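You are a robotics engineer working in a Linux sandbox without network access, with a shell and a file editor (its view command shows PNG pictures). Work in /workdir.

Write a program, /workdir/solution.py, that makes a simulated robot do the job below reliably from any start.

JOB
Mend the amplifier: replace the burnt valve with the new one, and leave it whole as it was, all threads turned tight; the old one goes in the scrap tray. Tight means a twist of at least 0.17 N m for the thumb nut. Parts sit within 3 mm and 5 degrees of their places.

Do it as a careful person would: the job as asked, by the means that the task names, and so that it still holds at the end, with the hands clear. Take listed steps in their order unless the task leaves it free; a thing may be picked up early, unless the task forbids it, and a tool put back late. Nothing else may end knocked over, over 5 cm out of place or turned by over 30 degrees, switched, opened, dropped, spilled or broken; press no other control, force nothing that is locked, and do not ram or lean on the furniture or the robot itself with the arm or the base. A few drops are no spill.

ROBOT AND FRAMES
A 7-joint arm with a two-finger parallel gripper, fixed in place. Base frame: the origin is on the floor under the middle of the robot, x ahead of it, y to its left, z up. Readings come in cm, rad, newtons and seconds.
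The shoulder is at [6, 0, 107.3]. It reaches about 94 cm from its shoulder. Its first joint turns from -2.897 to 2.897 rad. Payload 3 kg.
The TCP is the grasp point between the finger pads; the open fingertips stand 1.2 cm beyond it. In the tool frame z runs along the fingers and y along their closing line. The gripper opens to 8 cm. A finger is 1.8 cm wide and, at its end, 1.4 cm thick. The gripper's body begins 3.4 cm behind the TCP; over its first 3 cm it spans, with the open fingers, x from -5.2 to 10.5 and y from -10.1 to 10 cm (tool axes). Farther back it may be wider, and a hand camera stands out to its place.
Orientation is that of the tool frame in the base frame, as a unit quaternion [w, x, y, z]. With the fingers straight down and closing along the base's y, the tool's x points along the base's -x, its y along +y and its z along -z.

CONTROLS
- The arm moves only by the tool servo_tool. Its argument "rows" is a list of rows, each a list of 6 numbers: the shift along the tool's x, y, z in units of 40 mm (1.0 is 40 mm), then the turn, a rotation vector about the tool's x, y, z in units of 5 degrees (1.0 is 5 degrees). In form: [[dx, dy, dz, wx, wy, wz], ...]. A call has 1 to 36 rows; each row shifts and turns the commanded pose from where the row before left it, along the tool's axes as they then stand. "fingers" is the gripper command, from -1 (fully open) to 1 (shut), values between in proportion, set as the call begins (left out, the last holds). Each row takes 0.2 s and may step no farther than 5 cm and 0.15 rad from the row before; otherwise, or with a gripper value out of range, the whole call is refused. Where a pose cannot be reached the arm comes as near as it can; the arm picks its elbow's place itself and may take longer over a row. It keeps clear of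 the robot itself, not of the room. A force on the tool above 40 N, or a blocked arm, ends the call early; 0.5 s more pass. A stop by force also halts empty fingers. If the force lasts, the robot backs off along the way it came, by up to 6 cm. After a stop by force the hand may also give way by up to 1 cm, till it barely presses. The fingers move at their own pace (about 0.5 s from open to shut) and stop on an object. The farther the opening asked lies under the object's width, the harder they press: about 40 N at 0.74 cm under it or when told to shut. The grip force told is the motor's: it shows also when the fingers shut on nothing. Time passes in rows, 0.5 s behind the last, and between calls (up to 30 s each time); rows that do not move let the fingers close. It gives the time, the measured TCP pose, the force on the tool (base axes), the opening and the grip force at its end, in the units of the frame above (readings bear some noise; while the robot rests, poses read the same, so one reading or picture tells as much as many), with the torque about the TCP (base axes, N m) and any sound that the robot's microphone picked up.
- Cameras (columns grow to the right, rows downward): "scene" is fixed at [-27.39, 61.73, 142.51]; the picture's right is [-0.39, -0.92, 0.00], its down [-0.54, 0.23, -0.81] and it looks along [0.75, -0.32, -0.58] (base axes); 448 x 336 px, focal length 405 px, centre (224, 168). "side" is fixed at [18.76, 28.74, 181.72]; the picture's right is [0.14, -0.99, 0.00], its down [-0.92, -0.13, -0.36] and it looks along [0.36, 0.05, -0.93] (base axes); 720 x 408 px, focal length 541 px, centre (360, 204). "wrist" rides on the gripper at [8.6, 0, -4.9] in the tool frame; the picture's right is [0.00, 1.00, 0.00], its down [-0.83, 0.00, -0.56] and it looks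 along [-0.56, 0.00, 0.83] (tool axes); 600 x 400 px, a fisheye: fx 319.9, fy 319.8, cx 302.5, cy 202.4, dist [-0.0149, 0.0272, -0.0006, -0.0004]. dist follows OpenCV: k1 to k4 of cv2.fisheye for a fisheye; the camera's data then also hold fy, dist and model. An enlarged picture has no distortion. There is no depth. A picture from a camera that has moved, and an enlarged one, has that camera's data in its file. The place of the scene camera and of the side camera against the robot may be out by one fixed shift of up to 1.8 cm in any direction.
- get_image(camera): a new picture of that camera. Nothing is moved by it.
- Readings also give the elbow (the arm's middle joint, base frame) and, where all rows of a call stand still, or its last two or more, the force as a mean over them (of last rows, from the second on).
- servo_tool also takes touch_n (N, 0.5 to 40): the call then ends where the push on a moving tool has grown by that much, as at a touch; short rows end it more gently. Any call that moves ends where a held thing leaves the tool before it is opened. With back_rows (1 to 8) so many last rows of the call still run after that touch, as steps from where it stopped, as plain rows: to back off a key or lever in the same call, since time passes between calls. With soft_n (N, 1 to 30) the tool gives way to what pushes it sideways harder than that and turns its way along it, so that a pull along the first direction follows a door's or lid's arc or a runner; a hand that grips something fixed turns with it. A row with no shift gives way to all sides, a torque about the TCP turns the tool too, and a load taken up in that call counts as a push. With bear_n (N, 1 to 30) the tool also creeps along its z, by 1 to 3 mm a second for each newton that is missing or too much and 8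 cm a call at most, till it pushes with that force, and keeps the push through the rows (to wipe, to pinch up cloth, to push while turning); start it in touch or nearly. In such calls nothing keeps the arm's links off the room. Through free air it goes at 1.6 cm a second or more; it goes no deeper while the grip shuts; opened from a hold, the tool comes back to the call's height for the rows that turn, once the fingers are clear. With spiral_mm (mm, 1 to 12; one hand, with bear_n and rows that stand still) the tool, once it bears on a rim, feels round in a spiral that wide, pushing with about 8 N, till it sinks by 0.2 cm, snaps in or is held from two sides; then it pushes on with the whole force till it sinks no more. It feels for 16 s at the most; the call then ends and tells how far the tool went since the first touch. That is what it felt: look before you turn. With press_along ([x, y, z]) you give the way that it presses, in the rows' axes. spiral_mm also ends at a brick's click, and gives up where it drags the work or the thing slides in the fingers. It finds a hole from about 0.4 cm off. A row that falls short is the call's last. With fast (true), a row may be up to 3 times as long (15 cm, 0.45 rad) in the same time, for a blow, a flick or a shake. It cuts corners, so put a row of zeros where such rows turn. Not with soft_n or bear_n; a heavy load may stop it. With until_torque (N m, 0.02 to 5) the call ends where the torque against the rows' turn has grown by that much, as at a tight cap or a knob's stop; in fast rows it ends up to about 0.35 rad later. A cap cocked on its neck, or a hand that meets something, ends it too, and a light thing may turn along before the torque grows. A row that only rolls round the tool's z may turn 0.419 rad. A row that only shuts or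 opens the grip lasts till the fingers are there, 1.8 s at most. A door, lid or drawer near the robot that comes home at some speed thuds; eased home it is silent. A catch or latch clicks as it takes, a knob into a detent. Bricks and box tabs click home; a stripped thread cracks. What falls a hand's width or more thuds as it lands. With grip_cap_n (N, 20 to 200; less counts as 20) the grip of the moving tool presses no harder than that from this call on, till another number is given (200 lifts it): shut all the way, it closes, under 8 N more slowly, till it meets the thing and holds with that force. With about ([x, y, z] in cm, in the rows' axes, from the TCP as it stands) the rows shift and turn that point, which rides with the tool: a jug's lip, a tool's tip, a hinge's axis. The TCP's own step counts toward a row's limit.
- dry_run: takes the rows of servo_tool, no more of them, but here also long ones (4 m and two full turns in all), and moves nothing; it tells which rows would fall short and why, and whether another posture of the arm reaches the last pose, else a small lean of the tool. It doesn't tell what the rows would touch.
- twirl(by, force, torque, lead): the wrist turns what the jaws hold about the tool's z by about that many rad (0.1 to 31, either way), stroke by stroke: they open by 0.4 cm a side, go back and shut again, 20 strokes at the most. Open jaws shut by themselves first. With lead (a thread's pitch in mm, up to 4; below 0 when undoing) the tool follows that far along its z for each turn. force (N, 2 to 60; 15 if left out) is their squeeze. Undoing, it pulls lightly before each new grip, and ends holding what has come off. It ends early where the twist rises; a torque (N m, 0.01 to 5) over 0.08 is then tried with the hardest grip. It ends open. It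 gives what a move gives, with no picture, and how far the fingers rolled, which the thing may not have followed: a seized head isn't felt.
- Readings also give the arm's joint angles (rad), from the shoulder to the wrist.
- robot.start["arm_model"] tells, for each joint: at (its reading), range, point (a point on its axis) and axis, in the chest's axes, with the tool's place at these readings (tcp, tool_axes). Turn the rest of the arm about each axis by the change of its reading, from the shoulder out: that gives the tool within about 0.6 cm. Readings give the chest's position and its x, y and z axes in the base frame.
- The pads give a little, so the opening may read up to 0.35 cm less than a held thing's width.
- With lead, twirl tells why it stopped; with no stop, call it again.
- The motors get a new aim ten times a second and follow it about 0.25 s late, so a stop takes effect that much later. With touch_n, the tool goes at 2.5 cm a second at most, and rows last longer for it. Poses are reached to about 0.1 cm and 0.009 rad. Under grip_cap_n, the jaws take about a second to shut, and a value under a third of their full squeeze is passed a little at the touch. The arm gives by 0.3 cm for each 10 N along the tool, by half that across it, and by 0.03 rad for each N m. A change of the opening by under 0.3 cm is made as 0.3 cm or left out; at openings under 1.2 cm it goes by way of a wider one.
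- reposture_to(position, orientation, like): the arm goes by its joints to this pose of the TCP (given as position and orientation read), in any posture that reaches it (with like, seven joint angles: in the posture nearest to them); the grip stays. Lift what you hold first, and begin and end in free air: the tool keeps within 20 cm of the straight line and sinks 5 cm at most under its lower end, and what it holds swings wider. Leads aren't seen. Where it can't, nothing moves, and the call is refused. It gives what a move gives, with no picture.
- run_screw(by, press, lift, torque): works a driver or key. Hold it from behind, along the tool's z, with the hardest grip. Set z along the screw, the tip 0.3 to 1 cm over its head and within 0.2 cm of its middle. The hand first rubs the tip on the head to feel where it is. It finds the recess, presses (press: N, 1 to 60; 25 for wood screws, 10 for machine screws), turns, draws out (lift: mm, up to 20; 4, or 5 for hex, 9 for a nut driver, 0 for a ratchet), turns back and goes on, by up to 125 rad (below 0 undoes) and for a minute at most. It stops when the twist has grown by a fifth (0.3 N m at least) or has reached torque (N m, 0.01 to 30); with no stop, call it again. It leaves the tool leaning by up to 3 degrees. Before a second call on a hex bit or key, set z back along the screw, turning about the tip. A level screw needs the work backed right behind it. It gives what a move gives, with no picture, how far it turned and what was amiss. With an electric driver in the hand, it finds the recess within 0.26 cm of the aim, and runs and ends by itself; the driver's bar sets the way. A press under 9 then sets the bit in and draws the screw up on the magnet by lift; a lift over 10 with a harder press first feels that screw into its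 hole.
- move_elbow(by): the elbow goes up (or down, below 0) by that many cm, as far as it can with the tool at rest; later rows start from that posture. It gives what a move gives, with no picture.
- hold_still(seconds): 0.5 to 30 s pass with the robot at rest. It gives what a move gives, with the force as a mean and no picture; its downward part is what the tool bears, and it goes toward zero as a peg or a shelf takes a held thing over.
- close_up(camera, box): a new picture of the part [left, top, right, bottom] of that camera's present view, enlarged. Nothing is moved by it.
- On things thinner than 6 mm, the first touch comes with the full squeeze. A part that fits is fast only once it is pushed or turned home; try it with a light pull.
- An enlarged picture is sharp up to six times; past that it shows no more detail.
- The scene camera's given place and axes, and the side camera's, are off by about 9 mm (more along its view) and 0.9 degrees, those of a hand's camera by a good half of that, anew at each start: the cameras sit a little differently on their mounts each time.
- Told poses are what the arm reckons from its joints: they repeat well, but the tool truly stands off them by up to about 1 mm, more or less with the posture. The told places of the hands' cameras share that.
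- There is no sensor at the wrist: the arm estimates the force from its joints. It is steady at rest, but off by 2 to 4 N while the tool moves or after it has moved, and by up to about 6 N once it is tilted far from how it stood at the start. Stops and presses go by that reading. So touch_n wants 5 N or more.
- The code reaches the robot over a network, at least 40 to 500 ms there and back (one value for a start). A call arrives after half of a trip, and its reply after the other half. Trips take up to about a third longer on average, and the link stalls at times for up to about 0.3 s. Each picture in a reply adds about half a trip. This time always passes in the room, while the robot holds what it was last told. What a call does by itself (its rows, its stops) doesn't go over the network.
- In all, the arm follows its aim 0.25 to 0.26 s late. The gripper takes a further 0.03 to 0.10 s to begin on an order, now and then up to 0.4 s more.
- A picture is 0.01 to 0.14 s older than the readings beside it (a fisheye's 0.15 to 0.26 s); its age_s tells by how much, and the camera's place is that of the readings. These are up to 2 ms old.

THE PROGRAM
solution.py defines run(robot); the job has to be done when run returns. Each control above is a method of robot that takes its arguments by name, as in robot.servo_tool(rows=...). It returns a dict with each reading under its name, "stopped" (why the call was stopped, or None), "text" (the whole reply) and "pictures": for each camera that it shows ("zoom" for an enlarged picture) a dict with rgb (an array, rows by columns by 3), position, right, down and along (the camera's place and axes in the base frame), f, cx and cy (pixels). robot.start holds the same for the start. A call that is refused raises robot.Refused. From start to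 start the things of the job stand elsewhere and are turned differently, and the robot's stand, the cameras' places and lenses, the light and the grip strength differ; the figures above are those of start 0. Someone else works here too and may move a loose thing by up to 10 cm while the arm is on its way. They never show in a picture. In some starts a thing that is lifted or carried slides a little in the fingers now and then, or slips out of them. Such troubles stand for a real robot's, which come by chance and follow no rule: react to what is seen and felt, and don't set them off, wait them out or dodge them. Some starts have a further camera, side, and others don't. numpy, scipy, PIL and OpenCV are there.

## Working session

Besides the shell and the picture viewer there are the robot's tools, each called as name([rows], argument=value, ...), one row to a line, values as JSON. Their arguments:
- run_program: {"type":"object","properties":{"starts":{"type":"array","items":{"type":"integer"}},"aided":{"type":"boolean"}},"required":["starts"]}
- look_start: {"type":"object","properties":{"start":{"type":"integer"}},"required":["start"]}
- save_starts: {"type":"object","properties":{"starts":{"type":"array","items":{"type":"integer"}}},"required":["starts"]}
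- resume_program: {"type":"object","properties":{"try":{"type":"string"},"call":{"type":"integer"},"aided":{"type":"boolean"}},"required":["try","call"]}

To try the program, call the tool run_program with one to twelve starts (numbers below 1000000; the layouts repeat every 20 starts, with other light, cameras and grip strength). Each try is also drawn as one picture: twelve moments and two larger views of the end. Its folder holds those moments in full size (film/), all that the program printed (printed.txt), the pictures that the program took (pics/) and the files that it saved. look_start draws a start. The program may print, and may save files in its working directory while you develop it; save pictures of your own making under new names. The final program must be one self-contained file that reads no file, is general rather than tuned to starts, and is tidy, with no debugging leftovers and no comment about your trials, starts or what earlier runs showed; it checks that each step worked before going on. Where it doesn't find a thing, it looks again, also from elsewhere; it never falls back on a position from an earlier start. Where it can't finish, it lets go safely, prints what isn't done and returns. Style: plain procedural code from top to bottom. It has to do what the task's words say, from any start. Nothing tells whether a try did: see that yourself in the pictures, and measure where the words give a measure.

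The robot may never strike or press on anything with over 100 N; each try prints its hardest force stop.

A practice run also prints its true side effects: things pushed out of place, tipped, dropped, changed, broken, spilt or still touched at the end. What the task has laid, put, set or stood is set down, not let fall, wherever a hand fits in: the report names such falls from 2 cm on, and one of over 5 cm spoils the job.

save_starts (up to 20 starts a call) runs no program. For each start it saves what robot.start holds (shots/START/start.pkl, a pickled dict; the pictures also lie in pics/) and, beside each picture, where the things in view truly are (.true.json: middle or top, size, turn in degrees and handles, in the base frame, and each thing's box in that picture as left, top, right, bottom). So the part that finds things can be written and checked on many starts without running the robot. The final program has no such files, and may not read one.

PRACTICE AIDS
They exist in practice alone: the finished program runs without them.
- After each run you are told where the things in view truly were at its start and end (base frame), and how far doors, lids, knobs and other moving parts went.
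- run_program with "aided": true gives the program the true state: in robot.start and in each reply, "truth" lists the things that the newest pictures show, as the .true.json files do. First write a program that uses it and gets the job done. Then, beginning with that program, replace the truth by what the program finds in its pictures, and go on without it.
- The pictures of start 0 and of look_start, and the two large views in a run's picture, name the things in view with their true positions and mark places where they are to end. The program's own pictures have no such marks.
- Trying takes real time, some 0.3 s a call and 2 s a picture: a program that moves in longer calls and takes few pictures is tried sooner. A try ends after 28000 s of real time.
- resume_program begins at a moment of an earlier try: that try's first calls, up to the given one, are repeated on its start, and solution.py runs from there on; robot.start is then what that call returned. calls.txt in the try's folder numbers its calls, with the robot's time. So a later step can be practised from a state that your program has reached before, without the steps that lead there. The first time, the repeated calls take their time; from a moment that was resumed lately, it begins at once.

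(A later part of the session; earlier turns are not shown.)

```bash
cd /workdir && cat dev/src/10_core* dev/src/20_camera*
```

```text
"""Replace the burnt valve of the amplifier and put the amplifier together again.

Lengths are in cm and angles in rad. "Bench" coordinates (u, v, z) have their origin on the table
under the middle of the retainer bar, with u along the bar and v toward the amplifier's back.
"""
import itertools
import math
from types import SimpleNamespace

import cv2
import numpy as np
from scipy import ndimage
from scipy.optimize import least_squares, minimize
from scipy.spatial import cKDTree
from scipy.spatial.transform import Rotation

UP = np.array([0.0, 0.0, 1.0])
DEG = math.pi / 180
STILL = [0.0] * 6

# The amplifier, with heights over the table. A box is (low corner, high corner).
STUD_U, SOCKET_U = 9.2, 3.6
CHASSIS_TOP, VALVE_TOP, BAR_TOP, NUT_TOP = 5.5, 13.7, 14.9, 16.2
THREAD_TOP = 15.5  # where a nut rests on its stud before it is turned
AMPLIFIER = [((-15, -4.2, 0), (15, 12.5, CHASSIS_TOP)),
             ((-8.2, -5.9, 1.6), (3.6, -4.2, 3.8)),  # knobs
             ((-13.6, 5.7, 5.5), (-5.4, 12.2, 12.4)), ((7.2, 6, 5.5), (13.4, 12, 11)),  # transformers
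             ((-5, 7.2, 5.5), (6.6, 11, 12.5)),  # capacitors
             ((-5.2, -1.6, 5.5), (-2, 1.6, 6)), ((2, -1.6, 5.5), (5.2, 1.6, 6)),  # sockets
             ((-9.6, -0.4, 5.5), (-8.8, 0.4, 16.3)), ((8.8, -0.4, 5.5), (9.6, 0.4, 16.3))]  # studs
BEHIND = np.array([(u, 14 + 0.36 * z, z) for u in range(-32, 33) for z in range(0, 28)])  # the leaflet's room
WALL_U = 54.0  # the table's end, with the wall behind it
PORCH_V = -8.5  # the lane in front of the amplifier along which things are carried

# The loose things. Places on a valve are counted from its middle toward its pins.
VALVE_END, VALVE_NECK, VALVE_FOOT, GLASS_RADIUS, BASE_RADIUS = 4.55, 0.95, 3.15, 1.45, 1.6
VALVE_SLOPE = 2.3 * DEG  # it lies on its fatter base
NUT_HALF, NUT_RADIUS, BAR_HALF, HOLDER_TOP, TRAY_FLOOR = 0.65, 1.25, 0.5, 2.2, 0.4
TIGHT_TWIST, FIRM_TWIST = 0.17, 0.42  # N m: what the nuts need, and what the wrist's noise never reaches

S = SimpleNamespace()  # the robot, its last reading and what has been found so far


class Mishap(Exception):
    """Something went otherwise than planned; the step looks again and has another go."""


class Trouble(Exception):
    """A step cannot be finished."""


# ---------------------------------------------------------------- geometry

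def unit(v):
    v = np.asarray(v, float)
    return v / np.linalg.norm(v)


def wrap(angle):
    return (angle + math.pi) % (2 * math.pi) - math.pi


def level(heading):
    return np.array([math.cos(heading), math.sin(heading), 0.0])


def heading_of(v):
    return math.atan2(v[1], v[0])


def turn(vector):
    return Rotation.from_rotvec(vector).as_matrix()


def turn_between(a, b):
    """The rotation vector, in the axes of frame a, that takes it to frame b."""
    return Rotation.from_matrix(a.T @ b).as_rotvec()


def hand(heading, pitch=0.0, roll=0.0):
    """Fingers down with the camera looking toward heading; pitch leans the fingers that way."""
    ahead = level(heading)
    upright = np.column_stack([-ahead, np.cross(UP, ahead), -UP])
    return upright @ turn([0, -pitch, 0]) @ turn([roll, 0, 0])


def lying(heading, dip=0.0):
    """A thing's frame. Its x, which runs toward a valve's pins or a nut's collar, dips by an angle."""
    return turn(heading * UP) @ turn([0, dip, 0])


def upright(heading):
    return lying(heading, math.pi / 2)


def angles_of(frame):
    """The heading and the dip of a thing's frame."""
    return heading_of(frame[:, 0]), math.atan2(-frame[2, 0], math.hypot(*frame[:2, 0]))


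def bench(u, v, z):
    return S.origin + S.axes @ [u, v, z]


def on_bench(points):
    """Bench coordinates of base-frame points."""
    return (points - S.origin) @ S.axes


def all_round(count=24):
    return S.back + np.arange(count) * 2 * math.pi / count


def apart(a, b):
    """The level distance between points."""
    return np.linalg.norm((a - b)[..., :2], axis=-1)


# ---------------------------------------------------------------- the arm's kinematics

def read_arm_model(start):
    model = start["arm_model"]
    chest = np.array(start["chest position"], float)
    S.joint_zero = np.array(model["at"])
    S.joint_low, S.joint_high = np.array(model["range"]).T
    S.joint_points = np.array(model["point"]) + chest
    S.joint_axes = np.array([unit(a) for a in model["axis"]])
    S.tool_zero = (np.array(model["tcp"]) + chest, np.array(model["tool_axes"]).T)
    S.shoulder = S.joint_points[0]


def forward(q):
    """Tool position and frame at joint angles q, with each joint's point and axis."""
    turns = turn(S.joint_axes * (q - S.joint_zero)[:, None])
    frame, shift = np.eye(3), np.zeros(3)
    points, axes = np.zeros((7, 3)), np.zeros((7, 3))
    for i in range(7):
        points[i] = frame @ S.joint_points[i] + shift
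        axes[i] = frame @ S.joint_axes[i]
        frame = frame @ turns[i]
        shift = points[i] - frame @ S.joint_points[i]
    return frame @ S.tool_zero[0] + shift, frame @ S.tool_zero[1], points, axes


def inverse(position, frame, q, steps=25):
    """Joint angles near q that reach the pose, with the elbow kept high; None if there are none."""
    q = np.array(q, float)
    for step in range(steps):
        p, R, points, axes = forward(q)
        error = np.concatenate([(position - p) / 30, R @ turn_between(R, frame)])
        if step > 1 and np.linalg.norm(error) < 0.004:
            return q
        jacobian = np.vstack([np.cross(axes, p - points).T / 30, axes.T])
        inverted = jacobian.T @ np.linalg.inv(jacobian @ jacobian.T + 1e-3 * np.eye(6))
        wish = np.zeros(7)
        wish[2] = -0.5 * q[2] if step < steps - 8 else 0.0
        change = inverted @ error + wish - inverted @ (jacobian @ wish)
        change *= min(1.0, 0.4 / max(np.abs(change).max(), 1e-9))
        q = np.clip(q + change, S.joint_low, S.joint_high)
    return None


def easy_heading(position):
    """The heading that puts the last joint in the middle of its range."""
    return heading_of(position - S.shoulder) - (S.joint_low[6] + S.joint_high[6]) / 2


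def split(position, frame, near=None):
    """A frame as lean from upright and heading, the heading within half a turn of near or the easy one."""
    axis = np.cross(-UP, frame[:, 2])
    lean = axis / max(np.linalg.norm(axis), 1e-9) * math.acos(np.clip(-frame[2, 2], -1, 1))
    near = easy_heading(position) if near is None else near
    return lean, near + wrap(heading_of(-(turn(-lean) @ frame)[:, 0]) - near)


def present_heading():
    return split(*S.aim, near=heading_of(S.position - S.shoulder) - S.joints[6])[1]


def path(start, goal, step=4.0):
    """Poses along a straight line that turn the hand, from how it is turned now, the way its last joint allows."""
    (p0, R0), (p1, R1) = start, goal
    (lean0, heading0), (lean1, heading1) = split(p0, R0, present_heading()), split(p1, R1)
    if abs(wrap(heading1 - heading0)) < 0.2 and apart(p0, p1) < 3:
        heading1 = heading0 + wrap(heading1 - heading0)
    angle = np.linalg.norm(lean1 - lean0) + abs(heading1 - heading0)
    count = max(1, math.ceil(np.linalg.norm(p1 - p0) / step), math.ceil(angle / 0.14))
    return [(p0 + (p1 - p0) * s,
             turn(lean0 + (lean1 - lean0) * s) @ hand(heading0 + (heading1 - heading0) * s))
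            for s in np.arange(1, count + 1) / count]


def posture(position, frame):
    """Joint angles for a pose that is leaned into from an upright hand; None if out of reach."""
    lean, heading = split(position, frame)
    bearing = heading_of(position - S.shoulder)
    q = np.array([bearing, 0.5, 0.0, 1.9, 0.0, 0.8, np.clip(bearing - heading, S.joint_low[6], S.joint_high[6])])
    count = 1 + int(np.linalg.norm(lean) / 0.3)
    for s in np.arange(1, count + 1) / count:
        reached = inverse(position, turn(lean * s) @ hand(heading), q)
        q = q if reached is None else reached
    return reached


# ---------------------------------------------------------------- moving

def take_reading(reply):
    w, x, y, z = reply["orientation"]
    S.reading = reply
    S.position = np.array(reply["position"], float)
    S.frame = Rotation.from_quat([x, y, z, w]).as_matrix()
    S.force = np.array(reply.get("mean force") or reply["ft_force"], float)
    S.joints, S.width = np.array(reply["joint angles"]), reply["gripper_width"]
    S.stopped = reply["stopped"] or ""
    S.heard += str(reply.get("heard") or "")
    return reply


def aim_at_reading():
    """Take the measured pose for the commanded one, after a call that moved that by itself."""
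    S.aim = (S.position.copy(), S.frame.copy())


def servo(rows, **options):
    take_reading(S.robot.servo_tool(rows=[[float(x) for x in row] for row in rows], **options))
    if S.holding and S.width < 0.6:
        name, S.holding = S.holding, None
        S.things[name] = thing(S.grip.sort, np.array([*S.position[:2], S.origin[2]]), S.frame @ S.grip.frame, True)
        aim_at_reading()
        raise Mishap(f"the {name} slipped out of the fingers")


def follow(poses, loaded=False, **options):
    """Go through poses, one a row; False if the move was stopped. loaded: the hand may end under load."""
    rows = [[*(R0.T @ (p1 - p0) / 4.0), *(turn_between(R0, R1) / (5 * DEG))]
            for (p0, R0), (p1, R1) in zip([S.aim] + poses, poses)]
    for first in range(0, len(rows), 36):
        servo(rows[first:first + 36], **options)
        if S.stopped:
            aim_at_reading()
            return False
        S.aim = poses[:first + 36][-1]
        shift, twist = S.position - S.aim[0], turn_between(S.aim[1], S.frame)
        if np.linalg.norm(shift) > 1.2 or np.linalg.norm(twist) > 0.1:
            aim_at_reading()
            raise Mishap("the arm fell short of a pose")
    if not loaded:
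        share = 1.0 if np.linalg.norm(shift) > 0.2 or np.linalg.norm(twist) > 0.02 else 0.25
        S.aim = (S.aim[0] + share * shift, S.aim[1] @ turn(share * twist))
    return True


def move(position, frame=None, step=4.0, **options):
    """Go straight to a pose; False if the move was stopped."""
    return follow(path(S.aim, (position, S.aim[1] if frame is None else frame), step), **options)


def go(position, frame=None, step=4.0):
    """A move through free air, which has to arrive."""
    if not move(position, frame, step):
        raise Mishap(f"a move was stopped: {S.stopped}")


def rise(height):
    go(S.aim[0] + height * UP, step=1.5)


def feel(position, expected=None, step=0.15):
    """Creep to a position; True if a touch came first. One away from the expected height is tried twice."""
    heights = [] if expected is None else [expected]
    for _ in range(8):
        if move(position, step=step, touch_n=6):
            return False
        if any(abs(S.position[2] - z) < 0.12 for z in heights):
            break
        heights.append(S.position[2])
    return True


def fingers(width):
    """Open the fingers to a width, or shut them with 0."""
    if width:
        S.holding = None
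    servo([STILL], fingers=float(np.clip(1 - width / 4.0, -1, 1)))


def rest():
    take_reading(S.robot.hold_still(seconds=0.5))


# ---------------------------------------------------------------- pictures

def view_of(picture):
    """A picture's camera, and measures of its colours that do not depend on the light's strength."""
    rgb = cv2.GaussianBlur(picture["rgb"].astype(np.float32), (0, 0), 0.8)
    logs = np.log(rgb + 4)
    warm, cool = logs[..., 0] - logs[..., 1], logs[..., 2] - logs[..., 1]
    warmer, cooler = warm - S.wood[0], cool - S.wood[1]
    light, glint = logs.max(axis=-1), ramp(rgb[..., 1] - rgb[..., 2], 70, 110)
    return SimpleNamespace(
        position=np.array(picture["position"], float),
        axes=np.array([picture["right"], picture["down"], picture["along"]], float),
        focal=np.array([picture["f"], picture.get("fy", picture["f"])], float),
        centre=np.array([picture["cx"], picture["cy"]], float),
        dist=picture.get("dist"), cover=np.zeros(warm.shape, np.float32),
        colours={"warm": warm, "cool": cool,
                 "dark": 2 * (np.percentile(light, 70) - light) * ramp(cool - warm, 0.4, -0.05),
                 "red": ramp(warm, 0.4, 1.2),
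                 "brass": np.maximum(ramp(cool, -0.55, -1.1), glint) * ramp(warm, 1.1, 0.6),
                 "orange": ramp(warmer, 0.0, 0.16),
                 "grey": ramp(cooler - warmer, 0.0, 0.45),
                 "blue": ramp(cool - warm, -0.3, 0.4),
                 "wood": ramp(np.hypot(warmer, cooler / 2), 0.15, 0.08)})


def ramp(values, none, full):
    return np.clip((values - none) / (full - none), 0, 1)


def corrected(view, frame, error):
    """The view from where the wrist camera truly sits; error is its shift and turn in the tool frame."""
    view = SimpleNamespace(**vars(view))
    view.position = view.position + frame @ error[:3]
    view.axes = view.axes @ turn(frame @ error[3:]).T
    return view


def bent(view, angle):
    return angle * np.polyval([*view.dist[::-1], 1.0], angle ** 2)


def project(view, points):
    """Pixels (column, row) at which points are seen."""
    seen = (points - view.position) @ view.axes.T
    off = np.maximum(np.hypot(seen[..., 0], seen[..., 1]), 1e-9)
    if view.dist is None:
        scale = 1 / np.maximum(seen[..., 2], 1e-3)
    else:
        scale = bent(view, np.minimum(np.arctan2(off, seen[..., 2]), 1.7)) / off
    return view.centre + view.focal * seen[..., :2] * scale[..., None]


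def ray(view, pixel):
    flat = (np.asarray(pixel, float) - view.centre) / view.focal
    off = max(np.linalg.norm(flat), 1e-9)
    angle = math.atan(off)
    if view.dist is not None:
        angles = np.linspace(0, 1.5, 600)
        angle = np.interp(off, bent(view, angles), angles)
    return np.array([*(flat / off * math.sin(angle)), math.cos(angle)]) @ view.axes


def at_height(view, pixel, z):
    way = ray(view, pixel)
    return view.position + way * (z - view.position[2]) / way[2]


def sample(view, colour, points):
    """A colour measure where points are seen; NaN where they are out of the picture or behind something."""
    where = np.moveaxis(project(view, points), -1, 0)[::-1]
    values = ndimage.map_coordinates(view.colours[colour], where, order=1, cval=np.nan)
    return np.where(ndimage.map_coordinates(view.cover, where, order=0) > points[..., 2].mean(), np.nan, values)


def hide(view, points):
    """Note that a convex body covers a part of the picture for all that lies lower than its top."""
    pixels = np.clip(project(view, points), -1e4, 1e4).astype(np.int32)
    cover = cv2.fillConvexPoly(np.zeros_like(view.cover), cv2.convexHull(pixels), points[:, 2].max() + 0.1)
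    view.cover = np.maximum(view.cover, cover)


def blobs(mask, least):
    """The connected parts of a mask, largest first, each as an array of (row, column)."""
    labels, _ = ndimage.label(mask)
    parts = [np.argwhere(labels[box] == i + 1) + [box[0].start, box[1].start]
             for i, box in enumerate(ndimage.find_objects(labels))]
    return sorted((part for part in parts if len(part) >= least), key=len, reverse=True)


def square(half, step):
    """A level grid of offsets."""
    ticks = step * np.arange(-round(half / step), round(half / step) + 1)
    return np.stack([*np.meshgrid(ticks, ticks, indexing="ij"), np.zeros((len(ticks),) * 2)], axis=-1)


def box_points(low, high, step=0.7):
    """Points all over the faces of a box."""
    ticks = [np.linspace(a, b, math.ceil((b - a) / step) + 1) for a, b in zip(low, high)]
    points = np.stack(np.meshgrid(*ticks), axis=-1).reshape(-1, 3)
    return points[(np.isclose(points, low) | np.isclose(points, high)).any(axis=1)]


def circle(count, span=2 * math.pi):
    """Unit vectors in the x-y plane, spread evenly to both sides of x."""
    angles = (np.arange(count) + 0.5 - count / 2) * span / count
    return np.column_stack([np.cos(angles), np.sin(angles), 0 * angles])


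def revolved(rings):
    """Points on rings round the x axis, each given by its place and radius."""
    return np.vstack([[x, 0, 0] + radius * circle(16)[:, [2, 0, 1]] for x, radius in rings])


# ---------------------------------------------------------------- outlines
# An outline is what a sort of thing shows to an eye, all in the thing's own frame about its middle:
# for each colour, points on its edges and the normals that lead out of that colour.

def facing(eye):
    """Rows: the x axis as it appears to an eye, the direction across it, and that toward the eye."""
    across = unit(np.cross(eye + [0, 0, 1e-6], [1, 0, 0]))
    return np.array([np.cross(across, unit(eye)), across, unit(eye)])


def block_outline(sort, eye):
    """The edges between a face that is turned to the eye and one that is not."""
    shown = (eye * sort.sides > sort.half).sum(axis=1) == 1
    points, sides = sort.edges[shown], sort.sides[shown]
    normals = np.cross(1.0 - abs(sides), eye - points)
    normals *= (np.sign((normals * sides).sum(axis=1)) / np.linalg.norm(normals, axis=1))[:, None]
    return [(sort.colour, points, normals)]


def valve_outline(sort, eye):
    """The glass with its dome and the dark base, whose upper edge shows only on clear glass."""
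    along, across, _ = axes = facing(eye)
    x, dome = np.array([1.0, 0, 0]), GLASS_RADIUS - VALVE_END
    band = BASE_RADIUS * circle(6, 2.2)[:, :2] @ [np.cross(x, across), across]
    glass = [(dome * x + GLASS_RADIUS * normal, normal) for normal in -circle(8, math.pi) @ axes]
    glass += [(at * x + GLASS_RADIUS * side, side) for at in np.linspace(-2.9, 0.7, 9) for side in (across, -across)]
    base = [(at * x + BASE_RADIUS * side, side) for at in np.linspace(1.2, 2.9, 4) for side in (across, -across)]
    base += [(VALVE_FOOT * x + point * np.sign(VALVE_FOOT - eye[0]), along) for point in band]
    if sort.colour != "dark":
        base += [(VALVE_NECK * x + point, -along) for point in band]
    return [(colour, *np.array(edge).swapaxes(0, 1)) for colour, edge in ((sort.colour, glass), ("dark", base))]


def nut_outline(sort, eye):
    """The hull of disc and collar, and the hole unless it is seen edge-on."""
    ways, nearness = circle(24) @ facing(eye), 1 / (1 - sort.points @ eye / (eye @ eye))
    reaches = (nearness * (ways @ sort.points.T)).max(axis=1) / np.maximum(ways @ ways.T, 1e-3)
    points, normals = ways * reaches.min(axis=1)[:, None], ways[reaches.argmin(axis=1)]
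    if abs(unit(eye)[0]) > 0.5:
        rim = circle(12)[:, [2, 0, 1]]
        points = np.vstack([points, [math.copysign(NUT_HALF, eye[0]), 0, 0] + 0.38 * rim])
        normals = np.vstack([normals, -rim])
    return [(sort.colour, points, normals)]


def kind(colour, outline, points, lies, places=(0,), least_fit=0.5):
    """A sort of thing. lies has, for each height that it may rest on, the dips that it may have there;
    places are where along it it may be taken."""
    return SimpleNamespace(colour=colour, outline=outline, points=points, half=points.max(axis=0),
                           lies=lies, places=places, least_fit=least_fit)


def block(colour, size, *more):
    half = np.array(size) / 2
    sort = kind(colour, block_outline, box_points(-half, half), *more)
    edges = [(np.array(sides), at) for sides in itertools.product((-1, 0, 1), repeat=3) if sides.count(0) == 1
             for at in np.linspace(-0.75, 0.75, 2 + int(min(size[sides.index(0)], 12)))]
    sort.sides = np.array([sides for sides, _ in edges])
    sort.edges = np.array([np.where(sides, sides, at) for sides, at in edges]) * half
    return sort


VALVE_POINTS = revolved([(-VALVE_END, 0.3), (-4.1, 1.1), (3.9, 1.0), (VALVE_END, 1.0)]
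                        + [(x, GLASS_RADIUS) for x in np.arange(-3.3, VALVE_NECK - 0.3, 0.7)]
                        + [(x, BASE_RADIUS) for x in np.linspace(VALVE_NECK, VALVE_FOOT, 4)])
VALVE_LIES = {0: (0,), 0.8: (90,), TRAY_FLOOR: (0,), 0.1: (20, -20, 45, -45), HOLDER_TOP: (0,),
              CHASSIS_TOP: (0, 90, 25, -25), VALVE_TOP - 2 * VALVE_END: (90,)}
NEW_VALVE = kind("grey", valve_outline, VALVE_POINTS, VALVE_LIES, (-0.3, -1.5, -2.6, 2.0))
OLD_VALVE = kind("dark", valve_outline, VALVE_POINTS, VALVE_LIES, (-0.3, -1.5, -2.6, 2.0), 0.68)
NUT = kind("brass", nut_outline,
           revolved([(-NUT_HALF, 0.5), (-NUT_HALF, NUT_RADIUS), (0.15, NUT_RADIUS), (NUT_HALF, 0.7)]),
           {**dict.fromkeys((0, TRAY_FLOOR, HOLDER_TOP, CHASSIS_TOP, 12, BAR_TOP), (90, -90, 0)), THREAD_TOP: (90,)})
BAR = block("red", (21.2, 2.4, 2 * BAR_HALF),
            {0: (0,), 0.1: (8, 18, 32, 48), 2.8: (0,), CHASSIS_TOP: (0, 20), VALVE_TOP: (0, 6)},
            (0, 3, -3, 6, -6, 9.5, -9.5))
BAR_ON_EDGE = block("red", (21.2, 2 * BAR_HALF, 2.4), {0: (0,), 0.1: (8, 18), CHASSIS_TOP: (0,)}, BAR.places)
HOLDER = block("orange", (6.0, 6.0, HOLDER_TOP), {0: (0,)})
TRAY = block("blue", (16.0, 11.0, 3.0), {0: (0,)})
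TRAY.points = TRAY.points[np.isclose(abs(TRAY.points), TRAY.half)[:, :2].any(axis=1)]  # its walls alone
SORTS = {"new valve": NEW_VALVE, "old valve": OLD_VALVE, "left nut": NUT, "right nut": NUT,
         "bar": BAR, "holder": HOLDER, "tray": TRAY}


def thing(sort, position, frame=np.eye(3), astray=False):
    return SimpleNamespace(sort=sort, position=position, frame=frame, astray=astray)


def seated_bar():
    return thing(BAR, bench(0, 0, BAR_TOP - BAR_HALF), S.axes)


def seated_nut(side):
    return thing(NUT, bench(side * STUD_U, 0, NUT_TOP - NUT_HALF), upright(S.back))


def seated_valve(sort, side):
    return thing(sort, bench(side * SOCKET_U, 0, VALVE_TOP - VALVE_END), upright(S.back))


def stands(item):
    """Whether a thing's x axis is about upright, either way up."""
    return abs(item.frame[2, 0]) > 0.97


def points_of(item):
    return item.position + item.sort.points @ item.frame.T


def underside(item):
    """The height over the table of a thing's lowest point."""
    return points_of(item)[:, 2].min() - S.origin[2]


def depth_of(sort, frame):
    """How far a thing that is turned so reaches down from its middle."""
    return -(sort.points @ frame[2]).min()


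def edge_pairs(view, item, gaps):
    """For each colour, the offsets from a thing's middle to points just inside and just outside its edges."""
    outline = item.sort.outline(item.sort, (view.position - item.position) @ item.frame)
    return [(colour, np.hstack([[points - gap * normals, points + gap * normals] for gap in gaps]) @ item.frame.T)
            for colour, points, normals in outline]


def contrasts(views, item, gaps):
    """From -1 to 1 for each point of a thing's outline in the views; NaN where it cannot be seen."""
    return np.tanh(1.5 * np.concatenate([np.subtract(*sample(view, colour, item.position + pairs))
                                         for view in views for colour, pairs in edge_pairs(view, item, gaps)]))


def fit_of(views, item, gaps=(0.3,)):
    """How well a thing shows where it is thought to be: about 0.9 for a perfect fit."""
    values = contrasts(views, item, gaps)
    return np.nansum(values) / (0.4 * len(values) + 0.6 * np.isfinite(values).sum())


def settle(views, item, free):
    """The thing shifted and turned to where it fits best; free tells which of x, y, z, heading, dip may change."""
    numbers = np.array([*item.position, *angles_of(item.frame)])
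    turning = 0.25 / item.sort.half.max()
    steps = np.diag([0.2, 0.2, 0.3, turning, turning])[free]

    def placed(change):
        x = numbers + change @ steps
        return thing(item.sort, x[:3], lying(*x[3:]))

    change = np.zeros(len(free))
    for size, gaps in ((1.0, (0.35, 0.18)), (0.3, (0.18, 0.07))):
        simplex = np.vstack([change, change + size * np.eye(len(free))])
        change = minimize(lambda change: -fit_of(views, placed(change), gaps), change, method="Nelder-Mead",
                          options={"initial_simplex": simplex, "xatol": 0.03, "fatol": 1e-3}).x
    found = placed(change)
    found.fit, found.sharp_fit = fit_of(views, found), fit_of(views, found, (0.3, 0.12))
    return found


def match(views, sort, centre, dip, reach, allowed=None):
    """The best place for a thing that has this dip and its middle at the centre's height, within reach of that."""
    step = 0.25 if reach < 10 else 0.33
    edge = math.ceil((np.linalg.norm(sort.half) + 3 * depth_of(sort, lying(0, dip)) + 0.5) / step)
    grid = centre + square(reach + edge * step, step)
    maps = [{colour: sample(view, colour, grid).astype(np.float32) for colour in {sort.colour, "dark"}}
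            for view in views]
    places = grid[edge:-edge, edge:-edge]
    size, found = len(places), []
    barred = 0.0 if allowed is None else 2.0 * ~allowed(places)
    on_end = abs(dip) > 80 * DEG
    span = math.pi if sort.outline is block_outline and not dip else 2 * math.pi
    for heading in [0.0] if on_end else np.arange(0, span, min(0.2, 0.6 / np.linalg.norm(sort.half))):
        total, seen, count = 0.0, 0.0, 0
        for view, colours in zip(views, maps):
            sight_line = centre - view.position
            for colour, pairs in edge_pairs(view, thing(sort, centre, lying(heading, dip)), [0.35]):
                shadows = (sight_line + pairs) * sight_line[2] / (sight_line + pairs)[..., 2:] - sight_line
                cells = np.round(shadows / step).astype(int).clip(-edge, edge) + edge
                for (i, j, _), (k, m, _) in zip(*cells):
                    rise = colours[colour][i:i + size, j:j + size] - colours[colour][k:k + size, m:m + size]
                    valid = np.isfinite(rise)
                    total, seen, count = total + np.where(valid, np.tanh(1.5 * rise), 0), seen + valid, count + 1
        fits = total / (0.4 * count + 0.6 * seen) - barred
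        found.append(thing(sort, places.reshape(-1, 3)[fits.argmax()], lying(heading, dip)))
        found[-1].fit = found[-1].sharp_fit = fits.max()
    found.sort(key=lambda item: -item.fit)
    if found[0].fit < 0.15:
        return found[0]
    turned_round = [item for item in found if span > 4 and item.frame[:, 1] @ found[0].frame[:, 1] < 0]
    return max((settle(views, item, [0, 1] if on_end else [0, 1, 3]) for item in found[:1] + turned_round[:1]),
               key=lambda item: item.sharp_fit)
```

```bash
cd /workdir && cat dev/src/30_plan* dev/src/40_look*
```

```text
# ---------------------------------------------------------------- keeping clear

HAND_BODY = np.array([((-1.95, -10.3, -5), (1.95, 10.3, -3.4)), ((-2.6, -10.4, -10.5), (2.6, 10.4, -5)),
                      ((-5.2, -2.2, -8.6), (-2.5, 2.2, -3.9)),  # the box opposite the camera
                      ((7, -1.7, -8), (10.7, 1.7, -4)), ((2.5, -0.8, -12), (8, 0.8, -6.5)),  # camera and stalk
                      ((-6.5, -9, -15), (6.5, 9, -10.5)), ((-5, -5, -26), (5, 5, -15))])  # wrist
FINGER = np.array([((-0.9, 0, -0.8), (0.9, 1.45, 1.2)), ((-1.05, 0, -3.4), (1.05, 2.6, -0.8))])


def finger_boxes(width):
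    one = FINGER + [0, width / 2, 0]
    other = one.copy()
    other[..., 1] = -one[:, ::-1, 1]
    return np.vstack([one, other])


def gripped(sort, position, lean):
    """A thing between the fingers, in the tool frame; its x axis is upright when the hand's pitch is lean."""
    item = thing(sort, position * [1, 0, 1], turn([0, lean - math.pi / 2, 0]))
    item.lean = lean
    return item


def seen_from(pose, item):
    """How a thing sits in a tool that has shut on it at a pose."""
    axis = item.frame[:, 0] @ pose.frame
    return gripped(item.sort, (item.position - pose.position) @ pose.frame, math.atan2(axis[0], axis[2]))


def held_at(position, frame):
    """The held thing as it stands when the tool has this pose."""
    return thing(S.grip.sort, position + frame @ S.grip.position, frame @ S.grip.frame)


def obstacles(*spared):
    """Points all over what must not be touched."""
    return np.vstack([S.fixtures] + [points_of(item) for name, item in S.things.items()
                                     if name not in (S.holding, *spared)])


def around(name, item):
    """What is in the way at a thing; what it rests on counts as a little lower."""
    cloud = obstacles(name)
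    cloud[cloud[:, 2] < S.origin[2] + underside(item) + 0.3, 2] -= 0.15
    return cloud


def gap_to(cloud, position, frame, boxes):
    """The least distance from a cloud of points to boxes at a pose, up to 5 cm."""
    local = (cloud - position) @ frame
    local = local[((local > boxes[:, 0].min(axis=0) - 5) & (local < boxes[:, 1].max(axis=0) + 5)).all(axis=1)]
    outside = np.maximum(np.maximum(boxes[:, 0] - local[:, None], local[:, None] - boxes[:, 1]), 0)
    return math.sqrt((outside ** 2).sum(axis=-1).min(initial=25))


def room_for(item, cloud):
    return gap_to(cloud, item.position, item.frame, np.array([(-item.sort.half, item.sort.half)]))


def has_room(load, cloud):
    """Whether a carried thing is clear of the table and all on it."""
    return room_for(load, cloud) > 1.0 and underside(load) > 3.5


def extent(way, frame, boxes):
    """How far boxes that are turned so reach in a direction."""
    return (boxes * (way @ frame)).max(axis=1).sum(axis=1).max()


def lowest(position, frame, boxes):
    """The height over the table of the lowest corner of boxes at a pose."""
    return position[2] - S.origin[2] - extent(-UP, frame, boxes)


def headroom(cloud, position, frame, boxes, margin):
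    """How far boxes at a pose have to rise to be above all the points of a cloud, with a margin all round."""
    up = np.where(abs(frame[2]) < 1e-6, 1e-6, frame[2])
    local = (cloud[apart(cloud, position) < 30] - position) @ frame
    ends = (local[:, None, None] - boxes - [[-margin], [margin]]) / up
    enter, leave = ends.min(axis=2).max(axis=-1), ends.max(axis=2).min(axis=-1)
    return leave[enter < leave].max(initial=-np.inf)


def hand_boxes(width):
    """The hand, with the space between its fingers filled."""
    one, other = np.split(finger_boxes(width), 2)
    return np.vstack([HAND_BODY, np.stack([other[:, 0], one[:, 1]], axis=1)])


def from_wall(position, frame):
    return WALL_U - on_bench(position)[0] - extent(S.axes[:, 0], frame, HAND_BODY)


def clearance(position, frame, width, cloud):
    return min(gap_to(cloud, position, frame, hand_boxes(width)), lowest(position, frame, HAND_BODY),
               from_wall(position, frame))


def reachable(position, frame, cloud=None):
    """Whether the arm comes to a pose short of its joints' ends, with its wrist clear."""
    q = posture(position, frame)
    if q is None or min((q - S.joint_low).min(), (S.joint_high - q).min()) < 0.12 or q[3] < 0.6:
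        return False
    wrist = forward(q)[2][5]
    u, _, z = on_bench(wrist)
    return z > 9 and u < WALL_U - 7 and (cloud is None or np.linalg.norm(cloud - wrist, axis=1).min() > 9)


def option(cost, position, frame, width):
    return SimpleNamespace(cost=cost, position=position, frame=frame, width=width, across=None)


def usable(options, cloud, least=0.25):
    """The poses that the arm reaches and that the hand can come down to, the cheapest first.
    After a setback the order is shaken, so that the next go differs from the last."""
    gaps = [(clearance(pose.position, pose.frame, pose.width, cloud), pose) for pose in options]
    costs = [(pose.cost + 1 / gap + S.setbacks * S.dice.random(), pose) for gap, pose in gaps if gap >= least]
    for _, pose in sorted(costs, key=lambda pair: pair[0]):
        if (headroom(cloud, pose.position, pose.frame, hand_boxes(pose.width), least / 2) <= 0
                and all(reachable(pose.position + z * UP, pose.frame, cloud) for z in (0, 8))):
            yield pose


def choose(options, cloud, least=0.25):
    return next(usable(options, cloud, least), None)


def swing(position, frame):
    """How far the hand has to turn to come to a pose."""
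    return abs(split(position, frame)[1] - present_heading())


def safe_height(cloud, position, frame):
    """The lowest that the tool may be at a place for the hand and its load to clear everything."""
    rises = [headroom(cloud, position, frame, hand_boxes(S.width), 1.0),
             1.0 - lowest(position, frame, HAND_BODY), 3.5 - lowest(position, frame, finger_boxes(S.width))]
    if S.holding:
        load = held_at(position, frame)
        rises += [headroom(cloud, load.position, load.frame, np.array([(-load.sort.half, load.sort.half)]), 1.0),
                  3.5 - underside(load)]
    return position[2] + max(rises)


def raise_elbow():
    """Keep the elbow up; an arm that has twisted far round is set right high above the table."""
    if abs(S.joints[2]) > 1.6 and not S.holding:
        high = bench(-5, -5, 44)
        frame = hand(easy_heading(high))
        go(np.array([*S.aim[0][:2], high[2]]))
        take_reading(S.robot.reposture_to(position=high.tolist(), like=posture(high, frame).tolist(),
                                          orientation=np.roll(Rotation.from_matrix(frame).as_quat(), 1).tolist()))
        aim_at_reading()
    elif abs(S.joints[2]) > 0.4:
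        take_reading(S.robot.move_elbow(by=30))


def way_in(position, frame):
    """The poses by which a load that belongs over the amplifier comes there straight from the front."""
    u, v, _ = on_bench(held_at(position, frame).position) if S.holding else (0, PORCH_V, 0)
    length = v - PORCH_V if abs(u) < 15 and v > PORCH_V else 0.0
    return [(position - s * S.axes[:, 1], frame) for s in np.linspace(length, 0, 1 + math.ceil(length / 2.5))]


def travel(position, frame):
    """Go to a pose over everything in between; a load is carried no higher than that takes."""
    raise_elbow()
    leaving, entering = way_in(*S.aim)[::-1], way_in(position, frame)
    if apart(S.aim[0], position) < 5:
        leaving, entering = leaving[:1], entering[-1:]
    between = [(p + min(0, from_wall(p, R)) * S.axes[:, 0], R) for p, R in path(leaving[-1], entering[0], 2.5)]
    poses, cloud = leaving + between + entering[1:], obstacles()
    cloud = cloud[np.argsort(-cloud[:, 2])]
    tops = cloud[np.unique(np.round(cloud[:, :2] / 0.4), axis=0, return_index=True)[1]]
    heights = ndimage.maximum_filter1d([safe_height(tops, *pose) for pose in poses], 3)
    if not S.holding:
        heights = np.maximum(heights, [p[2] for p, _ in poses])
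    heights = np.concatenate([[S.aim[0][2]], heights, [position[2]]])
    heights = np.minimum(np.maximum.accumulate(heights), np.maximum.accumulate(heights[::-1])[::-1])
    corners = [(np.array([*p[:2], z]), R) for (p, R), z in zip(poses[:1] + poses + poses[-1:], heights)]
    rows = []
    for (p0, R0), (p1, R1) in zip(corners, corners[1:]):
        count = math.ceil(max(np.linalg.norm(p1 - p0) / 2.8, np.linalg.norm(turn_between(R0, R1))))
        rows += [(p0 + (p1 - p0) * s, R0 @ turn(s * turn_between(R0, R1))) for s in np.linspace(0, 1, count + 1)[1:]]
    if rows and not follow(rows):
        raise Mishap(f"a move was stopped: {S.stopped}")


# ---------------------------------------------------------------- looking

def look():
    """The wrist camera's view, without the fingers."""
    rest()
    view = corrected(view_of(S.robot.get_image(camera="wrist")["pictures"]["wrist"]), S.frame, S.camera_error)
    for low, high in finger_boxes(S.width):
        hide(view, S.position + box_points(low - 0.1, high + 0.1) @ S.frame.T)
    return view


def without_others(view, *spared):
    """A view without the amplifier and the loose things that are known, except those named."""
    for low, high in AMPLIFIER:
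        hide(view, S.origin + box_points(low, high, 30.0) @ S.axes.T)
    for name, item in S.things.items():
        if name not in (*spared, "tray") and not item.astray:
            hide(view, points_of(held_at(S.position, S.frame) if name == S.holding else item))
    return view


def look_from(options):
    """Look from the cheapest of these poses that has room."""
    cloud = obstacles()
    pose = choose([pose for pose in options if not S.holding or has_room(held_at(pose.position, pose.frame), cloud)],
                  cloud, 1.5)
    if pose is None:
        raise Mishap("a place cannot be looked at")
    travel(pose.position, pose.frame)
    return look()


def viewpoint(spot, distance, heading, slant):
    """The pose from which the camera looks at a spot, slanted toward a heading."""
    frame = hand(heading, 0.6 * slant - 20 * DEG)
    position = spot - distance * hand(heading, slant)[:, 2] - frame @ S.camera
    return option(0.2 * distance + swing(position, frame), position, frame, S.width)


def look_down(spot, height):
    """Look from straight above a spot, from that height or as little higher as the hand needs."""
    return look_from([viewpoint(spot, height + more, heading, 0) for more in (0, 4, 9, 15) for heading in all_round(12)])


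def look_at(name, item, distance, unlike=None):
    """Look at a thing with nothing in between: across it if it is long, and from elsewhere than an earlier view."""
    screen, options = obstacles(name) - item.position, []
    screen = screen[screen[:, 2] > 0.5]
    for heading, slant in itertools.product(all_round(12), np.array([0, 20, 40, 55]) * DEG):
        way = hand(heading, slant)[:, 2]
        cost = 2 * slant + 4 * (2 - np.linalg.norm(np.cross(screen, way), axis=1).min(initial=2))
        if item.sort.half[0] > 4:
            cost += 10 * (way @ item.frame[:, 0]) ** 2
        if unlike is not None:
            cost += 60 * max(0, way @ unit(item.position - unlike.position) - 0.78)
        for more in (0, 4, 9):
            options.append(viewpoint(item.position, distance + more, heading, slant))
            options[-1].cost += cost
    return without_others(look_from(options), name)


def bar_in(view):
    """The likeliest pair of nuts on a red bar: how well they fit, and the middles of their tops."""
    spots = [part.mean(axis=0)[::-1] for part in blobs(view.colours["brass"] > 0.6, 6)[:25]]
    spots = [spot for spot in spots if ray(view, spot)[2] < -0.1]
    best = (0.0, None)
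    for pair in itertools.combinations(spots, 2):
        under = [at_height(view, spot, view.position[2] - 1) for spot in pair]
        z = view.position[2] - 2 * STUD_U / apart(*under)
        if not 60 < z < 115:
            continue
        nuts = np.array([at_height(view, spot, z) for spot in pair]) + 0.4 * UP
        bar = thing(BAR, nuts.mean(axis=0) - 1.8 * UP, lying(heading_of(nuts[1] - nuts[0])))
        fits = [fit_of([view], item, [0.7]) for item in [bar] + [thing(NUT, nut - NUT_HALF * UP, upright(0)) for nut in nuts]]
        if min(fits) > best[0]:
            best = (min(fits), nuts)
    return best


def set_bench(nuts):
    """Lay the bench axes through the nuts' tops; the amplifier's back is its side away from the robot."""
    S.origin = nuts.mean(axis=0) - NUT_TOP * UP
    S.back = heading_of(nuts[1] - nuts[0]) + math.pi / 2
    if level(S.back) @ (S.origin - S.shoulder) < 0:
        S.back += math.pi
    S.axes = turn((S.back - math.pi / 2) * UP)


def find_amplifier():
    """Take a hint from the first pictures, or look round for one, and confirm it from above."""
    home, height = S.position.copy(), S.position[2]
    hints = sorted((bar_in(view_of(picture)) for picture in S.robot.start["pictures"].values()),
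                   key=lambda hint: -hint[0])
    for bearing in [None] * len(hints) + [0, 40, -40, 80, -80]:
        if bearing is None:
            fit, nuts = hints.pop(0)
        else:
            go(S.shoulder + turn(bearing * DEG * UP) @ (home - S.shoulder), hand(bearing * DEG))
            fit, nuts = bar_in(look())
        if fit < 0.25:
            continue
        set_bench(nuts)
        over = bench(0, -8, 36)
        if not move(np.array([*over[:2], max(height, over[2])]), hand(S.back)) or not move(over):
            continue
        fit, nuts = bar_in(look())
        if fit > 0.45:
            set_bench(nuts)
            return
    raise Trouble("the amplifier was not found")


def nut_hole(view, top):
    """The middle of the hole in a nut whose top is about at that place; None if no hole shows."""
    for _ in range(2):
        near = top + square(0.65, 0.025)
        cool, radius = sample(view, "cool", near), apart(near, top)
        if np.isnan(cool).any():
            return None
        weight = ramp(cool - np.median(cool[(radius > 0.55) & (radius < 0.65)]), 0.2, 0.5) * (radius < 0.6)
        if weight.sum() < 100:
            return None
        top = np.tensordot(weight, near) / weight.sum()
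    return top


def fit_camera(sightings, nut_height=None):
    """Work out how the wrist camera sits and where the nuts are, from sightings of their holes."""
    def nuts_of(x):
        return np.column_stack([x[6:10].reshape(2, 2), [x[10]] * 2])

    def misfit(x):
        nuts = nuts_of(x)
        off = [x[:3] / 0.8, x[3:6] / 0.01, [(apart(*nuts) - 2 * STUD_U) / 0.05]]
        if nut_height is not None:
            off.append([(x[10] - nut_height) / 0.02])
        for view, frame, side, pixel in sightings:
            view = corrected(view, frame, x[:6])
            off.append(np.cross(ray(view, pixel), nuts[side] - 0.1 * UP - view.position) / 0.04)
        return np.concatenate(off)

    start = [*S.camera_error, *bench(-STUD_U, 0, 0)[:2], *bench(STUD_U, 0, NUT_TOP)]
    x = least_squares(misfit, start, loss="soft_l1", x_scale=[1] * 3 + [0.05] * 3 + [1] * 5).x
    S.camera_error = x[:6]
    set_bench(nuts_of(x))
    dbg("camera", len(sightings), x[:3].round(2), (x[3:6] / DEG).round(2), "rms", misfit(x)[8:].std().round(2) * 0.04, "origin", S.origin.round(2), "back", round(S.back / DEG, 2))


def calibrate():
    """Sight the nuts from all round, and feel the bar for its height."""
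    sightings = []
    for place, heading, pitch in (((0, -1, 26), 0, 0), ((-3.4, 0, 27), -90, 0), ((-6, 0, 24), -60, 20),
                                  ((4, -1, 23), 30, 20), ((3.4, 0, 27), 90, 0), ((0, 0, 26), 150, 0),
                                  ((-3, 0, 27), 90, -25), ((2, 0, 21), 90, 0)):
        position, frame = bench(*place), hand(S.back + heading * DEG, pitch * DEG)
        if not reachable(position, frame):
            continue
        go(position, frame)
        view = look()
        as_told = corrected(view, S.frame, -S.camera_error)
        for side, u in enumerate((-STUD_U, STUD_U)):
            nut = match([view], NUT, bench(u, 0, NUT_TOP - NUT_HALF), 90 * DEG, 2.5)
            hole = nut_hole(view, nut.position + NUT_HALF * UP) if nut.fit > 0.45 else None
            if hole is not None:
                sightings.append((as_told, S.frame, side, project(view, hole)))
        if len(sightings) > 2:
            fit_camera(sightings)
    if len(sightings) < 8:
        raise Trouble("the nuts were not seen well enough")
    fingers(0)
    go(bench(0, 0, BAR_TOP + 2.4))
    if feel(bench(0, 0, BAR_TOP + 0.4), S.origin[2] + BAR_TOP + 1.2):
        rest()
        fit_camera(sightings, S.position[2] - 1.2 - BAR_TOP + NUT_TOP)
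    rise(5)
    fingers(8)


def from_edge(points):
    """How far points lie behind the table's front edge."""
    return on_bench(points)[..., 1] - S.front


def over_table(points):
    """Whether points lie over the part of the table that has been mapped."""
    u, v, _ = np.moveaxis(on_bench(points), -1, 0)
    return (v > S.front) & (v < 16) & (u > -60) & (u < WALL_U - 2)


def at_rest(views, sort, near, reach, floor, dip, allowed=over_table):
    """The best match for a thing that rests with this dip on a floor of this height."""
    height = S.origin[2] + floor + depth_of(sort, lying(0, dip * DEG))
    return match(views, sort, np.array([*near[:2], height]), dip * DEG, reach, allowed)


def survey():
    """Map the table: its extent, the loose things of the job, and whatever else stands on it."""
    S.fixtures = S.origin + np.vstack([box_points(*box) for box in AMPLIFIER] + [BEHIND]) @ S.axes.T
    S.things = {"bar": seated_bar()}
    for side, word in ((-1, "left"), (1, "right")):
        S.things[word + " nut"] = seated_nut(side)
        S.things[word + " valve"] = seated_valve(NEW_VALVE, side)
    views = []
    for u in (0, 22, -22, -38):
        options = [viewpoint(bench(u, -16, 0), 36, heading, 0) for heading in all_round(12)]
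        for pose in options:
            pose.cost = abs(wrap(heading_of(-pose.frame[:, 0]) - S.back))
        view = look_from(options)
        if not views:
            before = np.array([bench(u, v, 0) for u in range(-20, 21) for v in range(-17, -8)])
            S.wood = [np.nanmedian(sample(view, colour, before)) for colour in ("warm", "cool")]
            view = look()
        views.append(without_others(view))
    cells = np.array([[bench(u, v, 0.1) for v in range(-35, 17)] for u in range(-60, 51)])
    woods = np.array([sample(view, "wood", cells) for view in views])
    wood, seen = (woods > 0.5).any(axis=0), np.isfinite(woods).any(axis=0)
    share = (woods > 0.5).sum(axis=(0, 1)) / np.maximum(np.isfinite(woods).sum(axis=(0, 1)), 1)
    S.front = on_bench(cells[0, 1 + np.argmax(share[2:25] - share[:23])])[1]
    for name in ("tray", "holder", "new valve"):
        item = max((at_rest([view], SORTS[name], view.position, 24, 0, 0) for view in views), key=lambda item: item.fit)
        dbg("survey", name, on_bench(item.position).round(1), round(item.fit, 2))
        item.astray = item.fit < 0.45
        S.things[name] = item
    others = cells[ndimage.binary_opening(seen & ~wood, np.ones((2, 2))) & over_table(cells)]
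    for item in S.things.values():
        others = others[(abs((others - item.position) @ item.frame) > item.sort.half + 3.5).any(axis=1)]
    others = others[cKDTree(S.fixtures).query(others)[0] > 3.5]
    S.clutter = cKDTree(others[:, :2])
    S.fixtures = np.vstack([S.fixtures, others + 2 * UP, others + 4.5 * UP])
    dbg("clutter", len(others), on_bench(others)[:, 0].max(initial=-99).round(), "front", S.front)


def likeliest(views, sort, near, reach, refuted):
    """The place and the way of lying that fit the views best; the plain ways are tried first."""
    def allowed(places):
        free = over_table(places) & (S.clutter.query(places[..., :2])[0] > 2)
        return free & np.all([np.linalg.norm(places - wrong, axis=-1) > 2 for wrong in refuted], axis=0)

    found, forms = [], (BAR, BAR_ON_EDGE) if sort is BAR else (sort,)
    for form, floor in [(form, floor) for floor in sort.lies for form in forms if floor in form.lies]:
        found += [at_rest(views, form, near, reach, floor, dip, allowed) for dip in form.lies[floor]]
        best = max(found, key=lambda item: item.sharp_fit)
        if best.fit > sort.least_fit + 0.22:
            break
    return best


def sight(name, guess, refuted):
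    """Look closely from two sides at where a thing is thought to be; the thing, or None if it is not there."""
    sort = SORTS[name]
    distance = 15 + 1.2 * sort.half.max() + 5 * (name == "holder")
    for _ in range(3):
        views = [look_at(name, guess, distance)]
        views.append(look_at(name, guess, distance, views[0]))
        item = likeliest(views, sort, guess.position, 7, refuted)
        if len(sort.lies) > 1 and item.fit > 0.3:
            freed = settle(views, item, [0, 1, 2] if stands(item) else [0, 1, 2, 3, 4])
            item = freed if freed.sharp_fit > item.sharp_fit + 0.06 and underside(freed) > -0.05 else item
        dbg("sight", name, on_bench(item.position).round(2), (np.array(angles_of(item.frame)) / DEG - [S.back / DEG - 90, 0]).round(1), round(item.fit, 2), round(item.sharp_fit, 2), truth(name))
        if item.fit < 0.35:
            break
        if np.linalg.norm(item.position - guess.position) < 3:
            if item.fit < sort.least_fit:
                break
            return settle(views[:1], item, [0, 1] if stands(item) else [0, 1, 3])
        guess = S.things[name] = item
    return None


def locate(name):
    """Find a loose thing, where it last was or anywhere else on the table or the amplifier."""
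    last, refuted = S.things[name], []
    item = None if last.astray else sight(name, last, refuted)
    spots = [last.position] + [bench(u, v, 0) for u, v in ((0, -10), (-24, -4), (24, -4), (0, 4), (-38, -2), (36, -2))]
    while item is None and spots:
        spot = np.array([*spots.pop(0)[:2], S.origin[2]])
        guess = likeliest([without_others(look_down(spot, 34), name)], SORTS[name], spot, 20, refuted)
        dbg("search", name, on_bench(guess.position).round(1), (np.array(angles_of(guess.frame)) / DEG - [S.back / DEG - 90, 0]).round(), round(guess.fit, 2), truth(name))
        if guess.fit > 0.3:
            S.things[name] = guess
            item = sight(name, guess, refuted)
            refuted.append(guess.position)
    if item is None:
        S.things[name] = thing(last.sort, last.position, last.frame, astray=True)
        raise Mishap(f"the {name} was not found")
    if name == "bar" and item.frame[:, 0] @ last.frame[:, 0] < 0:
        item.frame = item.frame * [-1, -1, 1]
    S.things[name] = item
    return item
```

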